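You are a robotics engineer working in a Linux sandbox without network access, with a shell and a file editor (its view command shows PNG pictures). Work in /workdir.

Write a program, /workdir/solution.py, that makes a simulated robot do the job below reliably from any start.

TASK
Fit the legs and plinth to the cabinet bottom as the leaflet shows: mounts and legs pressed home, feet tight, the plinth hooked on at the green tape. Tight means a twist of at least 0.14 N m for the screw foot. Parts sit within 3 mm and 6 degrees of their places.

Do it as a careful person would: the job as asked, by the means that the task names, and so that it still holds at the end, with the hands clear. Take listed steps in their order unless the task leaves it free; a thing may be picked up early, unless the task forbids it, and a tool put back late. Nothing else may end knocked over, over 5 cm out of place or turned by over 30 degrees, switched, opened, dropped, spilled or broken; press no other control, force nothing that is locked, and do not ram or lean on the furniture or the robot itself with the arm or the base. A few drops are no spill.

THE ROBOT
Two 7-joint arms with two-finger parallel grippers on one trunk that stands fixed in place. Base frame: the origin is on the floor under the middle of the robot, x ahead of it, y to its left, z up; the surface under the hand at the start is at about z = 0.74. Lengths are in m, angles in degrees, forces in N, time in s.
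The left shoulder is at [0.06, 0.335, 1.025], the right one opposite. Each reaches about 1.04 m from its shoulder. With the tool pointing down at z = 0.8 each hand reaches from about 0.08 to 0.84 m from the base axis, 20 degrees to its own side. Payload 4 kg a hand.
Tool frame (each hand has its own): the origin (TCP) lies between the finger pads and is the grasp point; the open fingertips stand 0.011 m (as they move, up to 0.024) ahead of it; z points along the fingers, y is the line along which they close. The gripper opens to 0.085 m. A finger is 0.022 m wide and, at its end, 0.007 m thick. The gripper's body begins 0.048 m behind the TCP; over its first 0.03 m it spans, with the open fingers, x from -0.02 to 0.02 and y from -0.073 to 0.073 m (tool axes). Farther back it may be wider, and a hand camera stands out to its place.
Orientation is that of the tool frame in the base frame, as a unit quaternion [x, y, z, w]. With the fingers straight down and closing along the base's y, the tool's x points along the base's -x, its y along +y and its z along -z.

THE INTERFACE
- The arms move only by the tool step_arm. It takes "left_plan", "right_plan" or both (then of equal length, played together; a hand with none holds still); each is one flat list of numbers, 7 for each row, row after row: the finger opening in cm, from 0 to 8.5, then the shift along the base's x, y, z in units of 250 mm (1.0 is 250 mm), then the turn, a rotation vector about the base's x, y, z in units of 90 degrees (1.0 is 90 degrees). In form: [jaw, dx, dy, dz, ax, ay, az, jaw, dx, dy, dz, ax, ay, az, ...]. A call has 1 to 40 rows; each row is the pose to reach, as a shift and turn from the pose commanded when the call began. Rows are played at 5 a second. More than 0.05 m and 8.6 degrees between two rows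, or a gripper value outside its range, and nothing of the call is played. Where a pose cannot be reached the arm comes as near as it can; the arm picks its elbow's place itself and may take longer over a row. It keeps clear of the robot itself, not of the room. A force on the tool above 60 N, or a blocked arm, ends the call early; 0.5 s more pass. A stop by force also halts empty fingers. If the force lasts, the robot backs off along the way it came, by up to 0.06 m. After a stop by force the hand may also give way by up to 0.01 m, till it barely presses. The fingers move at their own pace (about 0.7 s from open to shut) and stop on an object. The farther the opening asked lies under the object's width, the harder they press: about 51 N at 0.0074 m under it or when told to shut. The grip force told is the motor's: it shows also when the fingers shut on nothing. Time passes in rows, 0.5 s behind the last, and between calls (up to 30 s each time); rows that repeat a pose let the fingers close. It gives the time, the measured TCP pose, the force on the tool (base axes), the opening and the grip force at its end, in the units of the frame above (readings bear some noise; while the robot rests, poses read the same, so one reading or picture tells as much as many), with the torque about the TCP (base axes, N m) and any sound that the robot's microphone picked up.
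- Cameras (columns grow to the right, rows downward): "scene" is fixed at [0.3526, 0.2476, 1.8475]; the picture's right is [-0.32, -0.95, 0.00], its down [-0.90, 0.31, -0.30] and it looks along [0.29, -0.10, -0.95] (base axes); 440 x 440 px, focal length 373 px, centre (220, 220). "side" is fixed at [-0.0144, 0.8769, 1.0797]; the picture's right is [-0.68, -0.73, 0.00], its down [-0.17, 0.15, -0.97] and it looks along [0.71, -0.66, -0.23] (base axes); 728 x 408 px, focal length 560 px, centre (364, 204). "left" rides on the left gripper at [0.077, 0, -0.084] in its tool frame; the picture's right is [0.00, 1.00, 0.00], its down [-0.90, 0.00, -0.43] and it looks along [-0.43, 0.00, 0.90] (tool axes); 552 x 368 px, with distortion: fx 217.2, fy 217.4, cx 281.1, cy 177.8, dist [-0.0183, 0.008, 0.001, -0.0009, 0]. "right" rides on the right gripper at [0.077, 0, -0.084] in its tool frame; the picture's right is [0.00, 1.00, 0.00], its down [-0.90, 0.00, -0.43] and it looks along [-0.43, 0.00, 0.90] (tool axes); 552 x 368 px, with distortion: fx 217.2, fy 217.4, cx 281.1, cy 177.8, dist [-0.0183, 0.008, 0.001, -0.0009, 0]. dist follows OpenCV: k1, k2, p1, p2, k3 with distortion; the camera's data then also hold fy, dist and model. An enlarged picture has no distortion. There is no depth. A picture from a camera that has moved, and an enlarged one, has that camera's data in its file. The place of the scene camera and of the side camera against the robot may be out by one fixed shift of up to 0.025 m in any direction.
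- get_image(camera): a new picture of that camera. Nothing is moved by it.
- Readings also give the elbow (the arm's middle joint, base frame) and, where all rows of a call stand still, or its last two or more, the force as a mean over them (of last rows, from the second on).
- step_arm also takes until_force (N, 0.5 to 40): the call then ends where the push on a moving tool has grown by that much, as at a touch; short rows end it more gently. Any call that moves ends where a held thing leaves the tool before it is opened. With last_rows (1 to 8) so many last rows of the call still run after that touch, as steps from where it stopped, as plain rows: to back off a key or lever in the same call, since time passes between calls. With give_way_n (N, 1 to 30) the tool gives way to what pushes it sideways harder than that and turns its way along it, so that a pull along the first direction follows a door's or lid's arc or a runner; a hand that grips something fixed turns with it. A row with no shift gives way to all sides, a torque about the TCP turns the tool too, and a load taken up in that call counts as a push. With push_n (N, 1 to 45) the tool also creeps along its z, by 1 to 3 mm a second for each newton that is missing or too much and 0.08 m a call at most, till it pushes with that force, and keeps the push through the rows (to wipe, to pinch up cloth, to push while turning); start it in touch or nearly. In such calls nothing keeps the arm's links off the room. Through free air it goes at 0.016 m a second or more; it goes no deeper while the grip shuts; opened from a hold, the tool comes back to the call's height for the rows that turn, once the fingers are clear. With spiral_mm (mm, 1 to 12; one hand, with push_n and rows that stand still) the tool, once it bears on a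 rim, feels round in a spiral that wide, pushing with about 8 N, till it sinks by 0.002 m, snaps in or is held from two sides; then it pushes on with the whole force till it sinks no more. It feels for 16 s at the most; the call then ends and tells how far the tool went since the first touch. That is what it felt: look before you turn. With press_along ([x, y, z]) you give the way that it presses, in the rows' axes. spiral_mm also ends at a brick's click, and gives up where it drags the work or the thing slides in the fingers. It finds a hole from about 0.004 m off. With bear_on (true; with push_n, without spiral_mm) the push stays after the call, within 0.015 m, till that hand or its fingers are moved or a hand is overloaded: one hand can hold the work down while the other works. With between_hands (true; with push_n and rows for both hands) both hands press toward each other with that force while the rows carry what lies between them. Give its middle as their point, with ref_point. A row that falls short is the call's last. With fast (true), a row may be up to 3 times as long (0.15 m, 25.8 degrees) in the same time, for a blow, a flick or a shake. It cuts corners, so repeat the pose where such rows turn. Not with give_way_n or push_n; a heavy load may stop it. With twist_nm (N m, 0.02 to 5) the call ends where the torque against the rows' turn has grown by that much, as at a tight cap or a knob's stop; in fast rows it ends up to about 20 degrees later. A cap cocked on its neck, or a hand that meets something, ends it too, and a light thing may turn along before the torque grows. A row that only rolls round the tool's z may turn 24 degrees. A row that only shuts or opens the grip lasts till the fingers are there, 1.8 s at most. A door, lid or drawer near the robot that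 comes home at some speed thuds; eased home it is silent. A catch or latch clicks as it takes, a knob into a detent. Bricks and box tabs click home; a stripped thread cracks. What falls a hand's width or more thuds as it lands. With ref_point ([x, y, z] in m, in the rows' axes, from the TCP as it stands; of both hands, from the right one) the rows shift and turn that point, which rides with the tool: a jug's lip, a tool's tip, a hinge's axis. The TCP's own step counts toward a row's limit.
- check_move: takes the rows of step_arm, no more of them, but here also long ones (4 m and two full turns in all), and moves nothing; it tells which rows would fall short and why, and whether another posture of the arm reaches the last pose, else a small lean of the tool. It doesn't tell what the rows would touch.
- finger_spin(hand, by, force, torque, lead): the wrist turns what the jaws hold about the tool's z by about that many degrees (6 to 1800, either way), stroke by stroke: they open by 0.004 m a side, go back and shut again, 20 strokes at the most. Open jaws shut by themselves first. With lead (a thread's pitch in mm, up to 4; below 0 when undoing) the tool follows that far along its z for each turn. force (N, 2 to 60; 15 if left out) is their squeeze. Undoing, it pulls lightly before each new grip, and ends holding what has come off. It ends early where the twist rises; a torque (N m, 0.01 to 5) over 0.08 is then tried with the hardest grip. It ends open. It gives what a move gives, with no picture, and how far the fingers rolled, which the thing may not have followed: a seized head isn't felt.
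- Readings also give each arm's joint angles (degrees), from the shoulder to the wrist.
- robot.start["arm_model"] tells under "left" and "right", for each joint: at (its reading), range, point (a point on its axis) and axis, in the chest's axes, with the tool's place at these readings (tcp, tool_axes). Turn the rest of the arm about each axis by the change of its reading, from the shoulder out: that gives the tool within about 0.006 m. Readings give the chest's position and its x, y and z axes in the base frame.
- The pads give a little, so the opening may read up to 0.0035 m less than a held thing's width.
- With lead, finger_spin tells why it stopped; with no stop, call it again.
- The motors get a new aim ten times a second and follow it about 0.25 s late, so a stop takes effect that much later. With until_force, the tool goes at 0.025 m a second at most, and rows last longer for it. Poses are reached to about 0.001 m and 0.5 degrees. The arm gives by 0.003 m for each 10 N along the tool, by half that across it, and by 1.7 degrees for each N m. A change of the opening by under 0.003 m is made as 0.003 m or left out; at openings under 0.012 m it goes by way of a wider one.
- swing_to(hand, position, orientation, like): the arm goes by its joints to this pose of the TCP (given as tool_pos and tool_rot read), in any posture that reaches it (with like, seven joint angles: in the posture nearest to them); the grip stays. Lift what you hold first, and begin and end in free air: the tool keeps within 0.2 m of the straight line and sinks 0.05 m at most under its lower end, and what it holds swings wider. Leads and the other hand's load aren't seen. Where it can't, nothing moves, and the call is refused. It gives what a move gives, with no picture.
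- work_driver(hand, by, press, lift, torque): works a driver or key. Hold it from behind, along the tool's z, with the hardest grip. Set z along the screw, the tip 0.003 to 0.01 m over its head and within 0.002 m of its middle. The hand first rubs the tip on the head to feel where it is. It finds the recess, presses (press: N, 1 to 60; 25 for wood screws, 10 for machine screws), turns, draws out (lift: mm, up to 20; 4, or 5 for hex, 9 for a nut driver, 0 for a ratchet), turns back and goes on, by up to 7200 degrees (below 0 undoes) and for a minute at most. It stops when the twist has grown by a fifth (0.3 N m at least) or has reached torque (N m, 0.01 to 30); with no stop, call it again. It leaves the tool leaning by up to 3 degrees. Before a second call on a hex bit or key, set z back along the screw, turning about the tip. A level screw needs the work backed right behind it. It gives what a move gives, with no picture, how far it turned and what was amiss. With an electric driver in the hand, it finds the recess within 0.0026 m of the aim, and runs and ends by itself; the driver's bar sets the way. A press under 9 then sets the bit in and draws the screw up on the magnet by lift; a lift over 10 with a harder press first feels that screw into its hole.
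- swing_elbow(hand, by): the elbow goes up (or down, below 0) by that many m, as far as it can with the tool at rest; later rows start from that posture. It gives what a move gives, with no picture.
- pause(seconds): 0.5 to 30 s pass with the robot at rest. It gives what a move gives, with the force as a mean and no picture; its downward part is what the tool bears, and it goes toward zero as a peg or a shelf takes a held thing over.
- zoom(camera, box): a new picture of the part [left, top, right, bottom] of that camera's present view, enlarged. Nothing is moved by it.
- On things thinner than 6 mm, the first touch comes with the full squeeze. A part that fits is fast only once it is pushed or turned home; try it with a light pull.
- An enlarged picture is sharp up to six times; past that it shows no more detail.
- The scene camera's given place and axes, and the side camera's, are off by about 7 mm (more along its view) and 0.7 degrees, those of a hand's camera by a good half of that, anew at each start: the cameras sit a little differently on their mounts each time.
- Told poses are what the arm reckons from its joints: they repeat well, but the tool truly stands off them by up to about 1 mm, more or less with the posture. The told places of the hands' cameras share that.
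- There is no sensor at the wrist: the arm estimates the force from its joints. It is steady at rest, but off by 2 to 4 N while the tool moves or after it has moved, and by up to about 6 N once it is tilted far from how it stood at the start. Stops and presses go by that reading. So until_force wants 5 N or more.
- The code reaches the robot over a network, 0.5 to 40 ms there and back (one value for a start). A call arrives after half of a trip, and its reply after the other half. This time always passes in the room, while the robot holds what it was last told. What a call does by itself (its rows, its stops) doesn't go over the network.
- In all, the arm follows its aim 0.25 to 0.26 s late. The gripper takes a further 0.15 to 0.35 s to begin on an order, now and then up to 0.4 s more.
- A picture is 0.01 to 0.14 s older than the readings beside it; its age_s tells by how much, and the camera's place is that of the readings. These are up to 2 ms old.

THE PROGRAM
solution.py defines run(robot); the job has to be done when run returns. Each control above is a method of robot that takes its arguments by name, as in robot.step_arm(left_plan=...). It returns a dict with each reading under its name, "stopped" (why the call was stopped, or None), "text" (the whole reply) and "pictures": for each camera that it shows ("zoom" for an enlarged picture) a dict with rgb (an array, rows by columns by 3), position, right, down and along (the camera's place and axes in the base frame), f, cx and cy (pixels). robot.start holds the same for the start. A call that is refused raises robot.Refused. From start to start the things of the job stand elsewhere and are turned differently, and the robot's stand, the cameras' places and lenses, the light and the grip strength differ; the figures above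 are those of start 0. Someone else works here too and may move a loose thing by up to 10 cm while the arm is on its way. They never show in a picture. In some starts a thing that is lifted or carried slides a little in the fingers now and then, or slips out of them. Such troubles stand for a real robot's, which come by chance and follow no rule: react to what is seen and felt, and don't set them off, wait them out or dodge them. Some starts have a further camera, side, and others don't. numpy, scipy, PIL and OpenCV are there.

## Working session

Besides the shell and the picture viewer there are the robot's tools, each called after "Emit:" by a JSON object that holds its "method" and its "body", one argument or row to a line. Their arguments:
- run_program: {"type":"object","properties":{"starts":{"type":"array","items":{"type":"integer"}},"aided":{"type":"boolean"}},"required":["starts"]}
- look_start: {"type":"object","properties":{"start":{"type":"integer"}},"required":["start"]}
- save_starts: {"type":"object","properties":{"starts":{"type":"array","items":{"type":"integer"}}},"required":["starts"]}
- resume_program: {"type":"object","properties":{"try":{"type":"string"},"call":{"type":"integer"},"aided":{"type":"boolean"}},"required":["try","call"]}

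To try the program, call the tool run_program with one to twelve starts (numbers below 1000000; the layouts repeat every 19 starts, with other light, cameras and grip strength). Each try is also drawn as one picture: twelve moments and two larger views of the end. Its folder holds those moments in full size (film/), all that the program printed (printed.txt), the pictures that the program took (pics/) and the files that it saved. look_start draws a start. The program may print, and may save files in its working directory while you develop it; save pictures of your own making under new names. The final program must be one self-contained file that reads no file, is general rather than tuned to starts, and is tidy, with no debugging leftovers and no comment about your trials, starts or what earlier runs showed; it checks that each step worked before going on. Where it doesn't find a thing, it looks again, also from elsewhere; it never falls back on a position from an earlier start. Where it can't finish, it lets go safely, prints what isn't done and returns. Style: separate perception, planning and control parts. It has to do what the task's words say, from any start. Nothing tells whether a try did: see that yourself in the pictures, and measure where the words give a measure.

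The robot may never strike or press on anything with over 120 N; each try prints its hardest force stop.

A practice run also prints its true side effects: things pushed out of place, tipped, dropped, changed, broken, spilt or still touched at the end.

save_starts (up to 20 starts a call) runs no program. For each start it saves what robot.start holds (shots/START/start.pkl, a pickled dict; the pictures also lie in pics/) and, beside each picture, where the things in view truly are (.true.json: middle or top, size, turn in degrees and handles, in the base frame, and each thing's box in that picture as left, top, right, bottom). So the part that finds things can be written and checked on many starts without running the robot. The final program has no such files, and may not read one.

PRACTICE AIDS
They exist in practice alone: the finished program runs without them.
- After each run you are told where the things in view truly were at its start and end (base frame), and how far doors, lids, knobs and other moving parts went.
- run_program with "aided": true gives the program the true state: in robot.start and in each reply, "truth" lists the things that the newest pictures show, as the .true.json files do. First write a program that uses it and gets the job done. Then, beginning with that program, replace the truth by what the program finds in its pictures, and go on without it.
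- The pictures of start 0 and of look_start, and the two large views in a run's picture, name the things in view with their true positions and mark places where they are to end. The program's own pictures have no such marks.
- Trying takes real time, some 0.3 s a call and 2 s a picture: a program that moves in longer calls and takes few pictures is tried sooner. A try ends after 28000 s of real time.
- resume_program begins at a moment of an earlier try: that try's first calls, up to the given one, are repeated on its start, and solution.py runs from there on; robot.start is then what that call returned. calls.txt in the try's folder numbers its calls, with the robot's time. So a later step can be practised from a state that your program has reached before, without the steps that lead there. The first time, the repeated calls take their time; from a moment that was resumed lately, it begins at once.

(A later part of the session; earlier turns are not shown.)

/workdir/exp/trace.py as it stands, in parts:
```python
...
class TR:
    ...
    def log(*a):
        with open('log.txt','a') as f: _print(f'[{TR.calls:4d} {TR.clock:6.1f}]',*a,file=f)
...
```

```bash
cd /workdir && cat > lg.sh <<'EOF'
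#!/bin/bash
# lg.sh run from to : compact log between call numbers
awk -v a=${2:-0} -v b=${3:-99999} '{n=substr($0,2,4)+0; if(n>=a&&n<=b) print}' /workdir/runs/$1*/log.txt | sed -e 's/the commanded pose is now the measured one//; s/(left hand)//; s/(right hand)//; s/step_ //; s/ hand would fall short: row [0-9, ]*//; s/(1 is at the shoulder)//; s/  */ /g' | cut -c1-${W:-210}
EOF
chmod +x lg.sh; ./lg.sh 014_start0 60 460
```

```text
[ 60 95.9] check: right(row 25: joint 6, 7 at its end ; short by 0.029 m an
[ 69 105.2] calib 1 [ 22.2 -14.9 1.8] [2.7 3.3 4.9] panel err [-0.3 -0.4 -0.3] yaw -0.08/0.0
[ 69 105.2] === mount 1 attempt 0
[ 74 105.2] survey panel err [-0.3 -0.4 -0.3] yaw -0.07/0.0 loose p c c m f m f m f f m l l l l missing [0, 0, 0, 0, 0] signs 1 rack True
[ 74 105.2] plan mount [596.7 440.3 759.5] L cost 0.7 lean 15 w 0.041 final True cpu 0.1
[ 79 116.4] refind mount sup 1.25 moved [-0.6 -0.1 4.1] err [ 0. 0.1 -0.5] tilt 0.0/0 yaw 26.9/-90.0
[ 87 128.1] held mount shift [ 0.2 -0.2 -1. ] turn [-0. 0. -0.] err [-0.2 -0.5 0.5] tilt 0.3/0 yaw 65.8/-120.0 | before err [-0.3 -0.7 -0.5] tilt 0.3/0 yaw 65.9/-120.0
[ 88 128.1] sight 1 True [ 0.6 0.2 -0. ] panel err [ 0.3 -0.2 -0.3] yaw -0.07/0.0
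[ 91 134.9] l {'push_n': 45} [721.2 -2.9 787.8] F [-20.2, 10.6, 44.6] M [0.29, 0.49, 0.0] w 0.04 | | heard: snap
[ 95 140.2] === mount 3 attempt 0
[ 103 147.7] survey panel err [-0. -0.7 -0.3] yaw 0.01/0.0 loose p c c f m m f f f m l l l l missing [0, 0, 0, 0, 0] signs 1 rack True
[ 103 147.7] plan mount [683. 440.3 759.4] L cost 0.5 lean 0 w 0.041 final True cpu 0.2
[ 108 161.0] refind mount sup 1.25 moved [-0.9 -0.3 5.2] err [ 0. -0.1 0.6] tilt 0.0/0 yaw -164.6/-90.0
[ 115 170.0] held mount shift [ 0.6 -0.3 -0.7] turn [-0. -0. -0.] err [0.5 0.3 1. ] tilt 0.1/0 yaw 1.1/-90.0 | before err [-0.1 0. 0.3] tilt 0.1/0 yaw 0.1/-90.0
[ 116 170.0] sight 3 True [ 0.1 0.1 -0. ] panel err [ 0. -0.6 -0.3] yaw 0.01/0.0
[ 119 176.6] l {'push_n': 45} [726.1 304.6 785.7] F [-18.5, 0.3, 45.5] M [-0.02, 0.63, 0.28] w 0.0403 | | heard: snap
[ 123 182.3] === mount 0 attempt 0
[ 131 188.5] survey panel err [ 0. -0.7 -0.3] yaw -0.00/0.0 loose p c c f f f m f m l l l l missing [0, 0, 0, 0, 0] signs 1 rack True
[ 131 188.5] plan mount [510.5 440.2 759.4] L cost 0.6 lean 0 w 0.041 final True cpu 0.2
[ 136 200.3] refind mount sup 1.25 moved [-0.4 -0.4 4.9] err [ 0.1 -0.1 0.4] tilt 0.0/0 yaw -24.9/-90.0
[ 141 206.4] check: left(row 20: joint 7 at its end ; sho
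[ 145 214.1] held mount shift [ 0.6 0. -0.8] turn [-0. -0. 0.] err [ 0.7 -1.1 1.3] tilt 0.4/0 yaw 125.8/76.0 | before err [ 0.4 -0.6 0.6] tilt 0.4/0 yaw 126.3/76.0
[ 146 214.1] sight 0 True [ 0.7 -0.1 0. ] panel err [ 0.7 -0.8 -0.3] yaw -0.00/0.0
[ 149 220.8] l {'push_n': 45} [556.3 -6.8 785.7] F [-9.5, 8.2, 43.3] M [0.16, 0.73, -0.09] w 0.0403 | | heard: snap
[ 153 226.3] === mount 2 attempt 0
[ 161 232.4] survey panel err [ 0. -0.7 -0.3] yaw 0.00/0.0 loose p c c f f f m l l l f l missing [0, 0, 0, 0, 0] signs 2 rack True
[ 161 232.4] plan mount [821.8 428.4 760. ] L cost 1.3 lean 17 w 0.041 final True cpu 0.2
[ 166 249.3] refind mount sup 1.18 moved [1.4 0.8 0.9] err [0.2 0.2 0.9] tilt 28.0/28 yaw 4.8/-95.0
[ 174 262.2] held mount shift [-0.4 0.7 0.5] turn [-0. -0. -0.] err [ 0. -0.2 -0.7] tilt 0.2/0 yaw 36.4/154.0 | before err [ 0.7 -0.4 -0. ] tilt 0.2/0 yaw 39.3/154.0
[ 175 262.2] sight 2 True [0.2 0.4 0. ] panel err [ 0.2 -0.3 -0.3] yaw 0.00/0.0
[ 178 269.1] l {'push_n': 45} [558.6 317.1 786.6] F [-10.7, 5.3, 44.0] M [-0.47, 0.3, 0.14] w 0.0408 | | heard: snap
[ 182 274.3] === leg 1 attempt 0
[ 190 280.4] survey panel err [ 0. -0.7 -0.3] yaw 0.00/0.0 loose p c c f f f l l f l l missing [0, 0, 0, 0, 0] signs 2 rack True
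[ 195 298.0] refind leg sup 1.20 moved [ 0.7 3.9 -0.6] err [-0.1 0.8 -1. ] tilt 0.0/0 yaw -16.5/-142.0
[ 196 298.0] seam 12.3 err [-0.1 0.8 -1. ] tilt 0.0/0 yaw -16.5/-142.0
[ 197 298.0] seam 2.4 err [-0.1 0.8 -1. ] tilt 180.0/0 yaw 163.5/-142.0
[ 197 298.0] plan leg [508.9 519.8 799. ] L cost 0.2 lean 15 w 0.032 final True cpu 1.1
[ 202 306.2] refind leg sup 0.96 moved [ 0.1 -1.1 0.5] err [ 0. -0.2 -0.5] tilt 0.0/0 yaw -162.0/-142.0
[ 205 310.9] !! Trouble: the fingers did not find the part.
[ 207 314.8] === leg 1 attempt 1
[ 215 319.9] survey panel err [ 0. -0.7 -0.3] yaw 0.00/0.0 loose p c c f f f l l l f l missing [0, 0, 0, 0, 0] signs 2 rack True
[ 220 337.4] refind leg sup 1.20 moved [ 0.8 3.9 -0.4] err [-1.2 1.2 -0.8] tilt 0.0/0 yaw 23.9/-142.0
[ 221 337.4] seam 13.1 err [-1.2 1.2 -0.8] tilt 0.0/0 yaw 23.9/-142.0
[ 222 337.4] seam 1.2 err [-1.2 1.2 -0.8] tilt 180.0/0 yaw -156.1/-142.0
[ 222 337.4] plan leg [507.8 520.2 799.2] L cost 0.2 lean 15 w 0.032 final True cpu 1.7
[ 227 346.1] refind leg sup 1.00 moved [ 0. -1.1 0.3] err [-1.1 0.1 -0.5] tilt 0.0/0 yaw -79.5/-142.0
[ 230 350.6] !! Trouble: the fingers did not find the part.
[ 232 354.4] === leg 1 attempt 2
[ 240 359.6] survey panel err [ 0. -0.7 -0.3] yaw 0.00/0.0 loose p c c f f f l f l l l missing [0, 0, 0, 0, 0] signs 2 rack True
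[ 245 377.5] refind leg sup 1.19 moved [-0.9 -6.2 -0.2] err [ 0.5 0.3 -0.5] tilt 90.0/90 yaw 82.5/-98.0
[ 246 377.5] seam 1.5 err [ 0.5 0.3 -0.5] tilt 90.0/90 yaw 82.5/-98.0
[ 247 377.5] seam 22.6 err [ 0.5 0.3 -0.5] tilt 90.0/90 yaw -97.5/-98.0
[ 247 377.5] plan leg [571.5 549.3 755.5] L cost 2.5 lean 46 w 0.032 final True cpu 0.6
[ 252 387.4] refind leg sup 1.07 moved [-0.3 -0. -0.2] err [ 0.2 0.3 -0.6] tilt 90.0/90 yaw -97.5/-98.0
[ 256 393.7] !! Trouble: the left hand finds no way.
[ 257 397.6] l {'until_force': 6} [568.2 500.6 768.5] F [-0.8, 0.9, 3.5] M [-0.17, 0.07, 0.32] w 0.0312 | in row 10 : the force on the tool changed by as much as was asked; the commanded pose now lies on the ro
[ 259 401.2] === leg 1 attempt 3
[ 267 406.6] survey panel err [ 0. -0.7 -0.3] yaw 0.01/0.0 loose p c c f f f l l f l l missing [0, 0, 0, 0, 0] signs 2 rack True
[ 272 424.0] refind leg sup 1.19 moved [ 0.2 -0.4 -0.2] err [ 0.8 0. -0.5] tilt 90.0/90 yaw 83.0/173.0
[ 273 424.0] seam 2.0 err [ 0.8 0. -0.5] tilt 90.0/90 yaw 83.0/173.0
[ 274 424.0] seam 23.1 err [ 0.8 0. -0.5] tilt 90.0/90 yaw -97.0/173.0
[ 274 424.0] plan leg [569.8 549. 755.5] L cost 2.7 lean 46 w 0.032 final True cpu 0.7
[ 279 433.5] refind leg sup 1.08 moved [-0.1 0. -0.1] err [ 0.7 0. -0.6] tilt 90.0/90 yaw -97.1/173.0
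[ 283 440.0] !! Trouble: the left hand finds no way.
[ 284 443.9] l {'until_force': 6} [566.6 501.1 768.6] F [-0.3, -1.6, 4.4] M [-0.1, 0.12, 0.25] w 0.032 | in row 10 : the force on the tool changed by as much as was asked; the commanded pose now lies on the row
[ 286 447.6] === leg 1 attempt 4
[ 294 452.9] survey panel err [ 0. -0.7 -0.3] yaw 0.01/0.0 loose p c c f f f f l l l l missing [0, 0, 0, 0, 0] signs 1 rack True
[ 299 466.2] refind leg sup 1.19 moved [-0.2 -0.1 -0.3] err [ 0.5 0.2 -0.5] tilt 90.0/90 yaw 73.6/74.0
[ 300 466.2] seam 10.1 err [ 0.5 0.2 -0.5] tilt 90.0/90 yaw 73.6/74.0
[ 301 466.2] seam 1.5 err [ 0.5 0.2 -0.5] tilt 90.0/90 yaw -106.4/74.0
[ 301 466.2] plan leg [652.5 574.2 755.5] L cost 2.9 lean 33 w 0.032 final True cpu 0.6
[ 305 471.7] refind leg sup 1.12 moved [ 0.1 -0.2 0.2] err [ 0.5 -0. -0.3] tilt 90.0/90 yaw 73.5/74.0
[ 314 486.4] held leg shift [-0.4 -0.5 1.8] turn [ 0. -0. -0.] err [-0.3 -2.3 -0.8] tilt 0.5/1 yaw 9.6/106.0 | before err [ 0.2 -0.6 -0.2] tilt 0.5/1 yaw 9.8/106.0
[ 315 486.4] sight 1 True [0.4 0.7 0. ] panel err [ 0.4 -0.1 -0.3] yaw 0.01/0.0
[ 317 489.7] l {'until_force': 7} [725.5 14.6 856.7] F [-1.1, -0.2, 2.0] M [0.1, -0.05, -0.01] w 0.0317 | in row 5 : the force on the tool changed by as much as was asked; the commanded pose now lies on the row
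[ 318 494.9] l {'push_n': 10, 'spiral_mm': 3} [724.5 12.6 834.9] F [-2.3, -0.5, 1.4] M [-0.07, -0.07, 0.14] w 0.0317 | in row 5 : it sank and bears again, or is held from two sides; | the left tool went since t
[ 319 497.8] l {'push_n': 45} [725.5 12. 831.9] F [-16.8, 10.7, 44.4] M [-0.8, 0.7, 0.07] w 0.032 | | heard: snap
[ 322 501.6] === leg 3 attempt 0
[ 330 508.0] survey panel err [-0.1 -0.7 -0.3] yaw -0.01/0.0 loose p c c f f f l l f l missing [0, 0, 0, 0, 0] signs 2 rack True
[ 335 525.5] refind leg sup 1.19 moved [ 1. 4. -0.5] err [-0.6 1.1 -0.8] tilt 0.0/0 yaw -145.5/-142.0
[ 336 525.5] seam 20.7 err [-0.6 1.1 -0.8] tilt 0.0/0 yaw -145.5/-142.0
[ 337 525.5] seam 2.6 err [-0.6 1.1 -0.8] tilt 180.0/0 yaw 34.5/-142.0
[ 337 525.5] plan leg [508.4 520.1 799.2] L cost 0.0 lean 0 w 0.032 final True cpu 1.4
[ 341 532.0] refind leg sup 1.11 moved [ 0.4 -0.8 -0.3] err [-0.2 0.4 -1.1] tilt 0.0/0 yaw -67.8/-142.0
[ 344 536.5] !! Trouble: the fingers did not find the part.
[ 346 540.1] === leg 3 attempt 1
[ 354 545.4] survey panel err [-0.1 -0.7 -0.3] yaw -0.01/0.0 loose p c c f f f l l f l missing [0, 0, 0, 0, 0] signs 2 rack True
[ 359 558.0] refind leg sup 1.19 moved [ 1.3 3.6 -0.5] err [-0.4 0.8 -0.8] tilt 0.0/0 yaw -148.8/-142.0
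[ 360 558.0] seam 20.0 err [-0.4 0.8 -0.8] tilt 0.0/0 yaw -148.8/-142.0
[ 361 558.0] seam 1.5 err [-0.4 0.8 -0.8] tilt 180.0/0 yaw 31.2/-142.0
[ 361 558.0] plan leg [508.6 519.8 799.2] L cost 0.0 lean 0 w 0.032 final True cpu 1.3
[ 365 564.3] refind leg sup 1.15 moved [ 0.1 -0.5 -0.3] err [-0.3 0.2 -1.1] tilt 0.0/0 yaw -51.1/-142.0
[ 368 568.8] !! Trouble: the fingers did not find the part.
[ 370 572.7] === leg 3 attempt 2
[ 378 577.8] survey panel err [-0.1 -0.7 -0.3] yaw -0.01/0.0 loose p c c f f f l l f l missing [0, 0, 0, 0, 0] signs 2 rack True
[ 383 598.0] refind leg sup 1.19 moved [ 0.1 0. -0.4] err [-0.3 0.7 -0.7] tilt 90.0/90 yaw 83.6/173.0
[ 384 598.0] seam 1.8 err [-0.3 0.7 -0.7] tilt 90.0/90 yaw 83.6/173.0
[ 385 598.0] seam 19.6 err [-0.3 0.7 -0.7] tilt 90.0/90 yaw -96.4/173.0
[ 385 598.0] plan leg [569.7 549.7 755.3] L cost 2.5 lean 46 w 0.032 final True cpu 0.5
[ 390 607.5] refind leg sup 1.08 moved [-0.2 -0.1 0.2] err [-0.4 0.7 -0.5] tilt 90.0/90 yaw -96.4/173.0
[ 394 613.9] !! Trouble: the left hand finds no way.
[ 395 617.7] l {'until_force': 6} [567. 501.4 769.2] F [-0.2, 0.1, 3.3] M [-0.27, 0.17, 0.32] w 0.032 | in row 10 : the force on the tool changed by as much as was asked; the commanded pose now lies on the row'
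[ 397 621.6] === leg 3 attempt 3
[ 405 626.9] survey panel err [-0.1 -0.7 -0.3] yaw -0.01/0.0 loose p c c f f f l l f l missing [0, 0, 0, 0, 0] signs 2 rack True
[ 410 642.9] refind leg sup 1.20 moved [ 0.2 0.1 -0.4] err [ 0.2 -0. -0.7] tilt 90.0/90 yaw 84.1/174.0
[ 411 642.9] seam 0.6 err [ 0.2 -0. -0.7] tilt 90.0/90 yaw 84.1/174.0
[ 412 642.9] seam 24.7 err [ 0.2 -0. -0.7] tilt 90.0/90 yaw -95.9/174.0
[ 412 642.9] plan leg [570.2 550. 755.3] L cost 2.4 lean 46 w 0.032 final True cpu 0.6
[ 417 652.5] refind leg sup 1.09 moved [-0.2 -0.2 -0.1] err [-0. -0.2 -0.8] tilt 90.0/90 yaw -95.9/174.0
[ 421 659.5] !! Trouble: the left hand finds no way.
[ 422 663.2] l {'until_force': 6} [567.6 501.5 768.8] F [-0.5, -0.1, 3.6] M [-0.05, 0.04, 0.01] w 0.032 | in row 10 : the force on the tool changed by as much as was asked; the commanded pose now lies on the ro
[ 424 667.1] === leg 3 attempt 4
[ 432 672.4] survey panel err [-0.1 -0.7 -0.3] yaw -0.01/0.0 loose p c c f f f l l f l missing [0, 0, 0, 0, 0] signs 2 rack True
[ 437 688.9] refind leg sup 1.16 moved [-0.6 -0.2 -0.3] err [ 0.1 -0. -0.7] tilt 90.0/90 yaw 112.9/113.0
[ 438 688.9] seam 12.7 err [ 0.1 -0. -0.7] tilt 90.0/90 yaw 112.9/113.0
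[ 439 688.9] seam 1.8 err [ 0.1 -0. -0.7] tilt 90.0/90 yaw -67.1/113.0
[ 439 688.9] plan leg [807.1 610. 755.3] L cost 3.4 lean 20 w 0.032 final False cpu 4.0
[ 444 699.4] refind leg sup 1.17 moved [ 0.2 0.7 -0.2] err [ 0.3 0.7 -0.9] tilt 90.0/90 yaw 112.8/113.0
[ 452 711.1] held leg shift [ 0.3 0.9 -0.4] turn [-0. 0. 0.] err [-0.2 0.4 -0.9] tilt 89.7/90 yaw 45.0/-46.0 | before err [ 0.7 -0. -1.3] tilt 89.7/90 yaw 45.0/-46.0
[ 456 718.0] plan leg [569.9 149.3 773.7] L cost 1.0 lean 45 w 0.032 final True cpu 0.7
[ 460 722.6] refind leg sup 1.11 moved [0.3 0.5 0. ] err [ 0.2 -0.1 -0.3] tilt 90.0/90 yaw 45.1/-45.0
```

View /workdir/runs/014_start0/film.png

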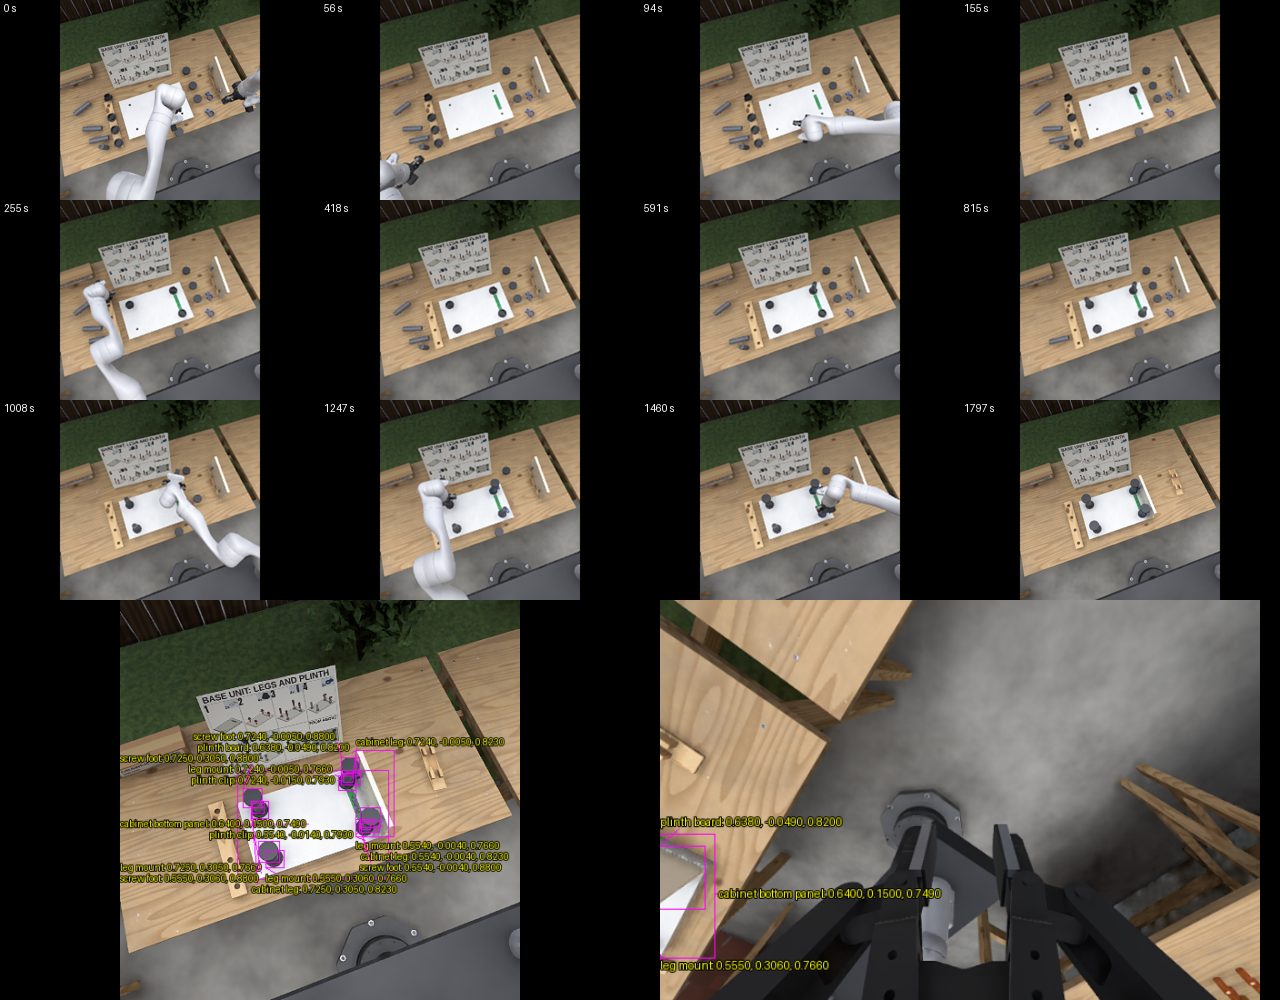

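```bash
cd /workdir; ls; wc -l src/*.py
```

```text
O.pkl
build.py
dbg.sh
dev.py
ed.py
exp
lg.sh
lib.py
montage.py
pics
runs
shots
solution.py
src
src_v0
start0
t_cal.py
t_common.py
t_dbg.py
t_end.py
t_far.py
t_find.py
t_fing.py
t_plan.py
view
   25 src/00_head.py
   93 src/10_geometry.py
  189 src/15_parts.py
  149 src/20_camera.py
  132 src/25_outline.py
  280 src/30_finding.py
   99 src/35_bench.py
   90 src/40_kinematics.py
  299 src/45_planner.py
  192 src/60_control.py
  369 src/70_job.py
 1917 total
```

```bash
cd /workdir; cat src/00_head.py src/10_geometry.py src/15_parts.py src/20_camera.py
```

```text
"""Fit mounts, legs, clips, feet and the plinth to the cabinet bottom, in the leaflet's order.

Layout of this file:
    geometry     poses (4 x 4 matrices, base frame) and the shapes of parts and gripper
    perception   pictures -> camera calibration, panel, poses of loose and held parts
    planning     reach, clearance, choice of grasps, regrasps and paths
    control      one hand's moves, presses and turns
    job          the leaflet's steps, each checked before the next

Lengths are in metres, forces in newtons, angles in degrees unless a name says otherwise.
"""
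import contextlib
import functools
import itertools
from dataclasses import dataclass

import cv2
import numpy as np
from scipy.ndimage import gaussian_filter1d
from scipy.optimize import least_squares
from scipy.spatial.transform import Rotation


class Trouble(Exception):
    """A step did not work out; the job may look again and retry it."""
# ======================================================================================
# Geometry
# ======================================================================================

X, Y, UP = np.eye(3)


def unit(v):
    v = np.asarray(v, float)
    return v / np.maximum(np.linalg.norm(v, axis=-1, keepdims=True), 1e-12)


def turn(axis, degrees):
    """Rotation matrix about an axis; an array of angles gives a stack of them."""
    return Rotation.from_rotvec(np.radians(degrees)[..., None] * unit(axis)).as_matrix()


def frame(position=(0, 0, 0), rotation=np.eye(3)):
    position, rotation = np.asarray(position, float), np.asarray(rotation, float)
    pose = np.zeros(np.broadcast_shapes(position.shape[:-1], rotation.shape[:-2]) + (4, 4))
    pose[..., :3, :3], pose[..., :3, 3], pose[..., 3, 3] = rotation, position, 1
    return pose


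def inverse(pose):
    back = np.swapaxes(pose[..., :3, :3], -1, -2)
    return frame(-(back @ pose[..., :3, 3:])[..., 0], back)


def apply(pose, points):
    """Points (n x 3) carried by a pose, or by each pose of a stack."""
    points = np.asarray(points, float)
    if points.ndim == 1:
        return pose[..., :3, :3] @ points + pose[..., :3, 3]
    return points @ np.swapaxes(pose[..., :3, :3], -1, -2) + pose[..., None, :3, 3]


def shifted(pose, shift):
    return frame(pose[..., :3, 3] + shift, pose[..., :3, :3])


def turned(pose, rotation, centre):
    """The pose turned about a point of the base frame."""
    return frame(centre - rotation @ centre, rotation) @ pose


def nudge(vector):
    """Pose from a shift and a rotation vector in radians."""
    return frame(vector[:3], Rotation.from_rotvec(vector[3:]).as_matrix())


def rotation_vector(rotation):
    return Rotation.from_matrix(rotation).as_rotvec(degrees=True)


def angle_between(a, b):
    return np.degrees(np.arccos(np.clip(np.sum(unit(a) * unit(b), axis=-1), -1, 1)))


def offset(a, b):
    """Distance and angle between two poses."""
    return np.linalg.norm(a[:3, 3] - b[:3, 3]), np.linalg.norm(rotation_vector(a[:3, :3] @ b[:3, :3].T))


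def alignment(a, b):
    """The least rotation that takes direction a to direction b."""
    return Rotation.align_vectors([b], [a])[0].as_matrix()


def heading(direction):
    return np.degrees(np.arctan2(direction[..., 1], direction[..., 0]))


def wrapped(degrees):
    return (degrees + 180) % 360 - 180


def blend(start, end, fractions):
    """Poses on the straight way from one pose to another."""
    fractions = np.asarray(fractions, float)[:, None]
    spin = rotation_vector(end[:3, :3] @ start[:3, :3].T)
    rotations = Rotation.from_rotvec(fractions * spin, degrees=True).as_matrix() @ start[:3, :3]
    return frame(start[:3, 3] + fractions * (end[:3, 3] - start[:3, 3]), rotations)


def circle(radius, z, count=48):
    angles = np.linspace(0, 2 * np.pi, count, endpoint=False)
    return np.column_stack([radius * np.cos(angles), radius * np.sin(angles), np.full(count, z)])


def hull_of(points):
    """Indices of the corners of the convex hull of plane points, anticlockwise."""
    return cv2.convexHull(points.astype(np.float32), returnPoints=False)[:, 0]
class Cylinder:
    """An upright cylinder on the z axis, with its rims bevelled."""

    def __init__(self, radius, bottom, top, bevel=0.0):
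        self.radius, self.bottom, self.top = radius, bottom, top
        self.vertices = np.vstack([circle(radius - bevel, bottom), circle(radius, bottom + bevel),
                                   circle(radius, top - bevel), circle(radius - bevel, top)])
        levels = np.linspace(bottom, top, int((top - bottom) / 0.015) + 2)
        self.skin = np.vstack([circle(radius, z, 12) for z in levels])

    def distance(self, points):
        side = np.hypot(points[..., 0], points[..., 1]) - self.radius
        end = np.maximum(self.bottom - points[..., 2], points[..., 2] - self.top)
        return np.hypot(np.maximum(side, 0), np.maximum(end, 0)) + np.minimum(np.maximum(side, end), 0)


class Box:
    """A box along the axes, from one corner to the opposite one."""

    def __init__(self, low, high, spacing=0.02):
        self.low, self.high = np.minimum(low, high), np.maximum(low, high)
        self.vertices = np.array(list(itertools.product(*zip(self.low, self.high))))
        ticks = [np.linspace(a, b, int((b - a) / spacing) + 2) for a, b in zip(self.low, self.high)]
        grid = np.array(list(itertools.product(*ticks)))
        self.skin = grid[self.distance(grid) > -1e-9]

    def distance(self, points):
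        beyond = np.maximum(self.low - points, points - self.high)
        return np.linalg.norm(np.maximum(beyond, 0), axis=-1) + np.minimum(beyond.max(axis=-1), 0)


class Block:
    """An upright block over a convex outline of (x, y) corners."""

    def __init__(self, corners, bottom, top):
        self.corners, self.top = corners[hull_of(corners)], top
        self.normals = unit((np.roll(self.corners, -1, axis=0) - self.corners)[:, ::-1] * [1, -1])
        self.vertices = np.array([[x, y, z] for x, y in self.corners for z in (bottom, top)])

    def distance(self, points):
        side = (points[..., :2] @ self.normals.T - np.sum(self.corners * self.normals, axis=1)).max(axis=-1)
        return np.maximum(side, points[..., 2] - self.top)


@dataclass(frozen=True)
class Hold:
    """Where a part can be pinched: on a line parallel to its z axis, between two heights."""
    width: float
    heights: tuple
    stations: tuple
    spins: tuple = (0,)
    centre: float = 0.0


class Kind:
    """A kind of part. Its own z axis points up once it is fitted.

    rests are the rotations in which it can lie, those in which it is laid out first;
    symmetries are the rotations about its middle that leave it as it is.
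    """

    def __init__(self, name, count, solids, holds, rests, laid_out, symmetries, pieces=None):
        self.name, self.count, self.solids, self.holds = name, count, solids, holds
        self.rests, self.laid_out = rests, rests[:laid_out]
        self.pieces = pieces or [solid.vertices for solid in solids]
        self.vertices = np.vstack([solid.vertices for solid in solids])
        self.skin = np.vstack([solid.skin for solid in solids])
        self.middle = UP * (self.vertices[:, 2].min() + self.vertices[:, 2].max()) / 2
        self.symmetries = turned(np.eye(4), symmetries, self.middle)
        self.round = len(symmetries) > 2

    def distance(self, points):
        return np.min([solid.distance(points) for solid in self.solids], axis=0)

    def resting(self, rotation, spot):
        """The pose in which it lies so turned with its middle over a spot on a level surface."""
        middle, lowest = rotation @ self.middle, (self.vertices @ rotation[2]).min()
        return frame(spot - [middle[0], middle[1], lowest], rotation)


@dataclass(eq=False)
class Part:
    kind: Kind
    pose: np.ndarray
    support: float = 1.0
    way_known: bool = False

    @property
    def middle(self):
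        return apply(self.pose, self.kind.middle)

    @property
    def vertices(self):
        return apply(self.pose, self.kind.vertices)


@dataclass
class Load:
    """A part in the fingers: its pose in the tool frame, its width there and where it was taken from."""
    kind: Kind
    grasp: np.ndarray
    width: float
    origin: np.ndarray


def tilts(*degrees):
    return [turn(Y, angle) for angle in degrees]


SPINS = turn(UP, np.arange(0, 360, 15))
MOUNT = Kind("mount", 4, [Cylinder(0.0075, -0.012, 0.001, 0.0015), Cylinder(0.029, 0, 0.005, 0.001),
                          Cylinder(0.0205, 0.004, 0.0275, 0.0007)],
             [Hold(0.041, (0.005, 0.0275), (0.012, 0.018))], tilts(0, 28, 110, 180), 2, SPINS)
LEG = Kind("leg", 4, [Cylinder(0.016, 0, 0.12, 0.0011)],
           [Hold(0.032, (0, 0.12), (0.06, 0.08, 0.095))], tilts(90, 0), 2, SPINS)
FOOT = Kind("foot", 4, [Cylinder(0.0205, 0, 0.022, 0.0007), Cylinder(0.0282, 0.021, 0.0327, 0.0007)],
            [Hold(0.0564, (0.021, 0.033), (0.027,))], tilts(0, 70, 90, 180), 1, SPINS)
CLIP = Kind("clip", 2, [Cylinder(0.0204, 0, 0.0137), Box([0.018, -0.008, 0], [0.028, 0.008, 0.0137]),
                        Box([0.0265, -0.0139, 0], [0.04, 0.0139, 0.0137])],
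            [Hold(0.0408, (0, 0.014), (0.005, 0.009), (-15, 0, 15)), Hold(0.0604, (0, 0.014), (0.005, 0.009), (90,), 0.0098)],
            [np.eye(3), turn(Y, 9.6) @ turn(X, 90)], 1, turn(X, np.array([0, 180])))
BOARD = Box([-0.13, -0.008, 0], [0.13, 0.008, 0.125])
HOOKS = [Box([x - 0.008, 0.008, 0.025], [x + 0.008, 0.018, 0.058]) for x in (-0.085, 0.085)]
PLINTH = Kind("plinth", 1, [BOARD, *HOOKS], [Hold(0.016, (0, 0.125), (0.105,), (0, 180))], [np.eye(3)], 1,
              np.eye(3)[None], pieces=[BOARD.vertices[BOARD.vertices[:, 2] > 0]])
KINDS = (MOUNT, LEG, CLIP, FOOT, PLINTH)

TABLE_HEIGHT = 0.74
WORK_AREA = Box([0.3, -0.62, -0.018], [1.15, 0.98, -0.018], spacing=1)
PANEL = Box([-0.132, -0.22, -0.018], [0.132, 0.22, 0])
TABLE = Box([-2, -2, -0.1], [2, 2, -0.018], spacing=4)
PANEL_TOP = PANEL.vertices[PANEL.vertices[:, 2] == 0]
HOLES = np.array([[-0.085, -0.155, 0], [0.085, -0.155, 0], [-0.085, 0.155, 0], [0.085, 0.155, 0]])
HOLE_RADIUS = 0.0077
RACK = Box([-0.162, -0.026, -0.016], [0.162, 0.026, 0])
RACK_PITCH = 0.086
PLINTH_STAND = Box([-0.1, -0.032, -0.006], [0.1, 0.032, 0.012])
SLOT = np.array([0.03325, 0, 0.0137])
TONGUE_OFFSET = 0.0165
THREAD_LENGTH, THREAD_PITCH, THREAD_TURNS = 0.0195, 0.003, 3

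# Where each kind sits over its hole, and how far above that it first meets what takes it.
SEATS = {MOUNT: frame(), LEG: frame(0.005 * UP), CLIP: frame(0.028 * UP, turn(UP, -90)), FOOT: frame(0.105 * UP),
         PLINTH: frame([-HOLES[0][0], -SLOT[0] - TONGUE_OFFSET, 0])}
ENTRY = {MOUNT: 0.012, LEG: 0.023, CLIP: 0.097, FOOT: 0.02, PLINTH: 0.017}


def fingertip(opening):
    """How far the fingertips stand ahead of the TCP at this opening."""
    return np.sqrt(0.0572 ** 2 - (opening / 2 - 0.006) ** 2) - 0.0329


def prism(section, half_width):
    """Corners of a (y, z) section drawn out along x."""
    return np.array([[x, y, z] for x in (-half_width, half_width) for y, z in section])


def pad_pieces(opening):
    """The two finger pads with their rounded tips, in the tool frame."""
    tip, arc = fingertip(opening), np.linspace(0, np.pi / 2, 6)
    edge = [(0.006 + 0.0049 * np.cos(a), tip - 0.0049 * (1 - np.sin(a))) for a in arc] + [(0.0109, tip - 0.0375)]
    pad = np.array([[side * x, opening / 2 + y, z] for x, z in edge for side in (-1, 1) for y in (0.0001, 0.0066)])
    return [pad, pad * [1, -1, 1]]


def linkage_pieces(opening):
    """What carries the pads: their backs, the links and the palm, in the tool frame."""
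    y, z = opening / 2, fingertip(opening)
    crank_y, crank_z = 0.062 + 0.11 * opening, -0.058 - 0.3 * opening
    back = prism([(y + 0.006, z - 0.006), (y + 0.014, z - 0.009), (y + 0.014, z - 0.04), (y + 0.006, z - 0.04)], 0.008)
    knuckle = prism([(y, z - 0.037), (y + 0.014, z - 0.036), (y + 0.032, z - 0.045), (y + 0.032, z - 0.056),
                     (y, z - 0.05)], 0.015)
    links = prism([(y - 0.001, z - 0.048), (y + 0.032, z - 0.054), (crank_y, crank_z), (crank_y, crank_z - 0.014),
                   (0.04, -0.1), (0.006, -0.088)], 0.02)
    palm = prism([(-0.02, -0.048), (0.02, -0.048), (0.04, -0.085), (0.04, -0.1), (-0.04, -0.1), (-0.04, -0.085)], 0.02)
    return [piece * [1, side, 1] for piece in (back, knuckle, links) for side in (-1, 1)] + [palm]


def hand_spheres(opening):
    """Spheres (x, y, z, radius in the tool frame) that fill the gripper, its camera and the wrist."""
    y, z = opening / 2, fingertip(opening)
    half = [[x, y + 0.004, z - back, 0.005] for x in (-0.006, 0.006) for back in (0.005, 0.018, 0.031)]
    half += [[0, y + 0.008, z - back, 0.007] for back in (0.013, 0.03)]
    half += [[x, across, depth, 0.006] for x in (-0.014, 0.014) for across, depth in ((0.012, -0.054), (y + 0.005, z - 0.054))]
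    half += [[0, y + 0.017, z - 0.051, 0.016], [0, 0.044 + 0.11 * opening, -0.066 - 0.3 * opening, 0.021],
             [0, 0.015, -0.07, 0.022], [0.055, 0.025, -0.158, 0.03]]
    middle = [[-0.042, 0, -0.097, 0.021], [0.082, 0, -0.098, 0.023], [0.055, 0, -0.115, 0.018], [0, 0, -0.1, 0.041]]
    middle += [[0, 0, depth, 0.048] for depth in (-0.14, -0.19, -0.25, -0.31)]
    return np.vstack([half, np.array(half) * [1, -1, 1, 1], middle])
# ======================================================================================
# Perception
# ======================================================================================

CAMERA_IN_TOOL = frame([0.0771, 0, -0.0843], turn(Y, -25.5) @ turn(UP, 90))


def camera_pose(picture):
    axes = np.column_stack([picture["right"], picture["down"], picture["along"]])
    return frame(picture["position"], Rotation.from_matrix(axes).as_matrix())


class View:
    """One undistorted picture together with the pose of the camera that took it, as told and as corrected."""

    def __init__(self, picture, told, correction=np.eye(4), balance=(1, 1, 1)):
        self.colours = cv2.GaussianBlur(np.asarray(picture["rgb"], np.float32), (0, 0), 0.7) * np.float32(balance)
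        self.height, self.width = self.colours.shape[:2]
        self.hidden = np.zeros((self.height, self.width), np.uint8)
        self.told, self.pose = told, told @ correction
        self.focal = float(picture["f"])
        self.centre = np.array([picture["cx"], picture["cy"]]) - 0.5

    @property
    def eye(self):
        return self.pose[:3, 3]

    def project(self, points):
        local = (np.asarray(points) - self.eye) @ self.pose[:3, :3]
        return self.centre + self.focal * local[..., :2] / np.maximum(local[..., 2:], 1e-3)

    def on_level(self, pixels, z):
        """Where the rays through the pixels meet the level plane at height z."""
        flat = (np.asarray(pixels, float) - self.centre) / self.focal
        rays = np.concatenate([flat, np.ones_like(flat[..., :1])], axis=-1) @ self.pose[:3, :3].T
        return self.eye + rays * (z - self.eye[2]) / np.minimum(rays[..., 2:], -1e-3)

    def pixels_per_metre(self, point):
        return self.focal / max((point - self.eye) @ self.pose[:3, 2], 1e-3)

    def scale_on(self, z):
        """Pixels per metre in the picture's middle, for things at height z."""
        return self.pixels_per_metre(self.on_level([self.width / 2, self.height / 2], z))

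    def over(self, block):
        """Mask of the pixels that show the top of a block."""
        pixels = np.dstack(np.meshgrid(np.arange(0, self.width, 2), np.arange(0, self.height, 2)))
        inside = block.distance(self.on_level(pixels, block.top - 1e-4)) < 0
        return cv2.resize(inside.astype(np.uint8), (self.width, self.height), interpolation=cv2.INTER_NEAREST)

    def contains(self, pixels, border=0):
        return np.all((pixels >= border) & (pixels <= np.array([self.width, self.height]) - 1 - border), axis=-1)

    def cover(self, pieces, pose):
        """Mask of the pixels that convex pieces at a pose cover."""
        mask = np.zeros_like(self.hidden)
        for points in (apply(pose, vertices) for vertices in pieces):
            points = points[(points - self.eye) @ self.pose[:3, 2] > 0.02]
            if len(points) > 2:
                pixels = np.clip(self.project(points), -20000, 20000)
                cv2.fillConvexPoly(mask, np.round(pixels[hull_of(pixels)] * 8).astype(np.int32), 1, shift=3)
        return mask

    def hide(self, pieces, pose, border=0.0015):
        """Rule out the pixels that these pieces cover, with a border (metres) round them."""
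        size = 2 * int(min(border * self.pixels_per_metre(pose[:3, 3]), 15) + 3) + 1
        self.hidden |= cv2.dilate(self.cover(pieces, pose), cv2.getStructuringElement(cv2.MORPH_ELLIPSE, (size, size)))

    def shows(self, pixels):
        return self.contains(pixels, 4) & (self.sample(self.hidden, pixels) == 0)

    def sample(self, image, pixels):
        flat = pixels.reshape(-1, pixels.shape[-2], 2).astype(np.float32)
        values = cv2.remap(image, flat[..., 0], flat[..., 1], cv2.INTER_LINEAR, borderMode=cv2.BORDER_REPLICATE)
        return values.reshape(pixels.shape[:-1] + image.shape[2:])


def hole_pixels(view, z):
    """Middles of the dark round spots of a hole's size that lie in a white surface at height z."""
    blue = np.ascontiguousarray(view.colours[..., 2])
    nearest = view.focal / max(view.eye[2] - z, 0.05)
    window = np.ones((int(2 * HOLE_RADIUS * nearest * 1.6) | 1,) * 2, np.uint8)
    ground = cv2.morphologyEx(blue, cv2.MORPH_CLOSE, window)
    count, labels, stats, _ = cv2.connectedComponentsWithStats((blue < 0.68 * ground).astype(np.uint8))
    found = []
    for label in np.nonzero(stats[:, 4] >= 10)[0]:
        left, top, wide, high, area = stats[label]
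        if label == 0 or area < 0.55 * wide * high or max(wide, high) > len(window):
            continue
        middle = view.on_level([left + (wide - 1) / 2, top + (high - 1) / 2], z)
        rim = view.project(middle + circle(HOLE_RADIUS, 0))
        ring = view.project(middle + circle(2 * HOLE_RADIUS, 0))
        if not (view.contains(ring).all() and 0.6 < area / cv2.contourArea(rim.astype(np.float32)) < 1.5):
            continue
        around = view.sample(view.colours, ring)
        white = np.median(around, axis=0)
        if white[2] < 0.68 * white[0] or white[2] < 90 or around[:, 2].min() < 0.75 * white[2]:
            continue
        rows, columns = np.nonzero(cv2.dilate((labels == label).astype(np.uint8), np.ones((5, 5), np.uint8)))
        weights = np.clip((0.85 - blue[rows, columns] / white[2]) / 0.3, 0, 1)
        found.append(np.average(np.column_stack([columns, rows]), axis=0, weights=weights))
    return np.array(found).reshape(-1, 2)


def white_balance(views, panel):
    """Gains for red, green and blue that make the panel white."""
    spots = apply(panel, [[x, y, 0] for x in np.linspace(-0.11, 0.11, 9) for y in np.linspace(-0.2, 0.2, 15)])
    colours = np.vstack([view.sample(view.colours, view.project(spots))[view.shows(view.project(spots))] for view in views])
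    colours = colours[colours.min(axis=1) > 120]
    unclipped = colours[colours.max(axis=1) < 250]
    white = np.median(unclipped if len(unclipped) > 5 else colours, axis=0) if len(colours) else np.ones(3)
    return white.mean() / white


def match_holes(view, panel, reach):
    """(hole number, pixel) for the holes seen within reach of where the panel's pose puts them."""
    pixels = hole_pixels(view, panel[2, 3])
    if not len(pixels):
        return []
    misses = np.linalg.norm(apply(panel, HOLES)[:, None] - view.on_level(pixels, panel[2, 3]), axis=2)
    return [(hole, pixels[row.argmin()]) for hole, row in enumerate(misses) if row.min() < reach]


def calibrate(views, panel, camera_spread, panel_spread, landmarks=()):
    """Correct a camera's pose on its mount, and the panel's pose, so that all seen holes agree.

    The spreads are how far each may be off: (shift, turn in degrees). Landmarks are pairs of
    points: where one should lie in the told camera's frame, and where the camera sees it.
    """
    sightings = [(view, hole, pixel) for view in views for hole, pixel in match_holes(view, panel, 0.06)]
    if len(sightings) < 3:
        raise Trouble("the panel's holes are not seen")
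    spread = np.array([camera_spread[0]] * 3 + [np.radians(camera_spread[1])] * 3
                      + [panel_spread[0]] * 3 + [np.radians(panel_spread[1])])

    def poses(x):
        return nudge(x[:6]), panel @ nudge([*x[6:9], 0, 0, x[9]])

    def misses(scaled):
        correction, moved = poses(scaled * spread)
        errors = []
        for view, hole, pixel in sightings:
            local = apply(inverse(view.told @ correction) @ moved, HOLES[hole])
            errors.append(local[:2] - local[2] * (pixel - view.centre) / view.focal)
        near = [apply(correction, seen) - due for due, seen in landmarks]
        return np.concatenate([np.ravel(errors) / 0.0005, np.ravel(near) / 0.0001, scaled])

    solution = least_squares(misses, np.zeros(10), loss="soft_l1", f_scale=2.0)
    return poses(solution.x * spread)
```

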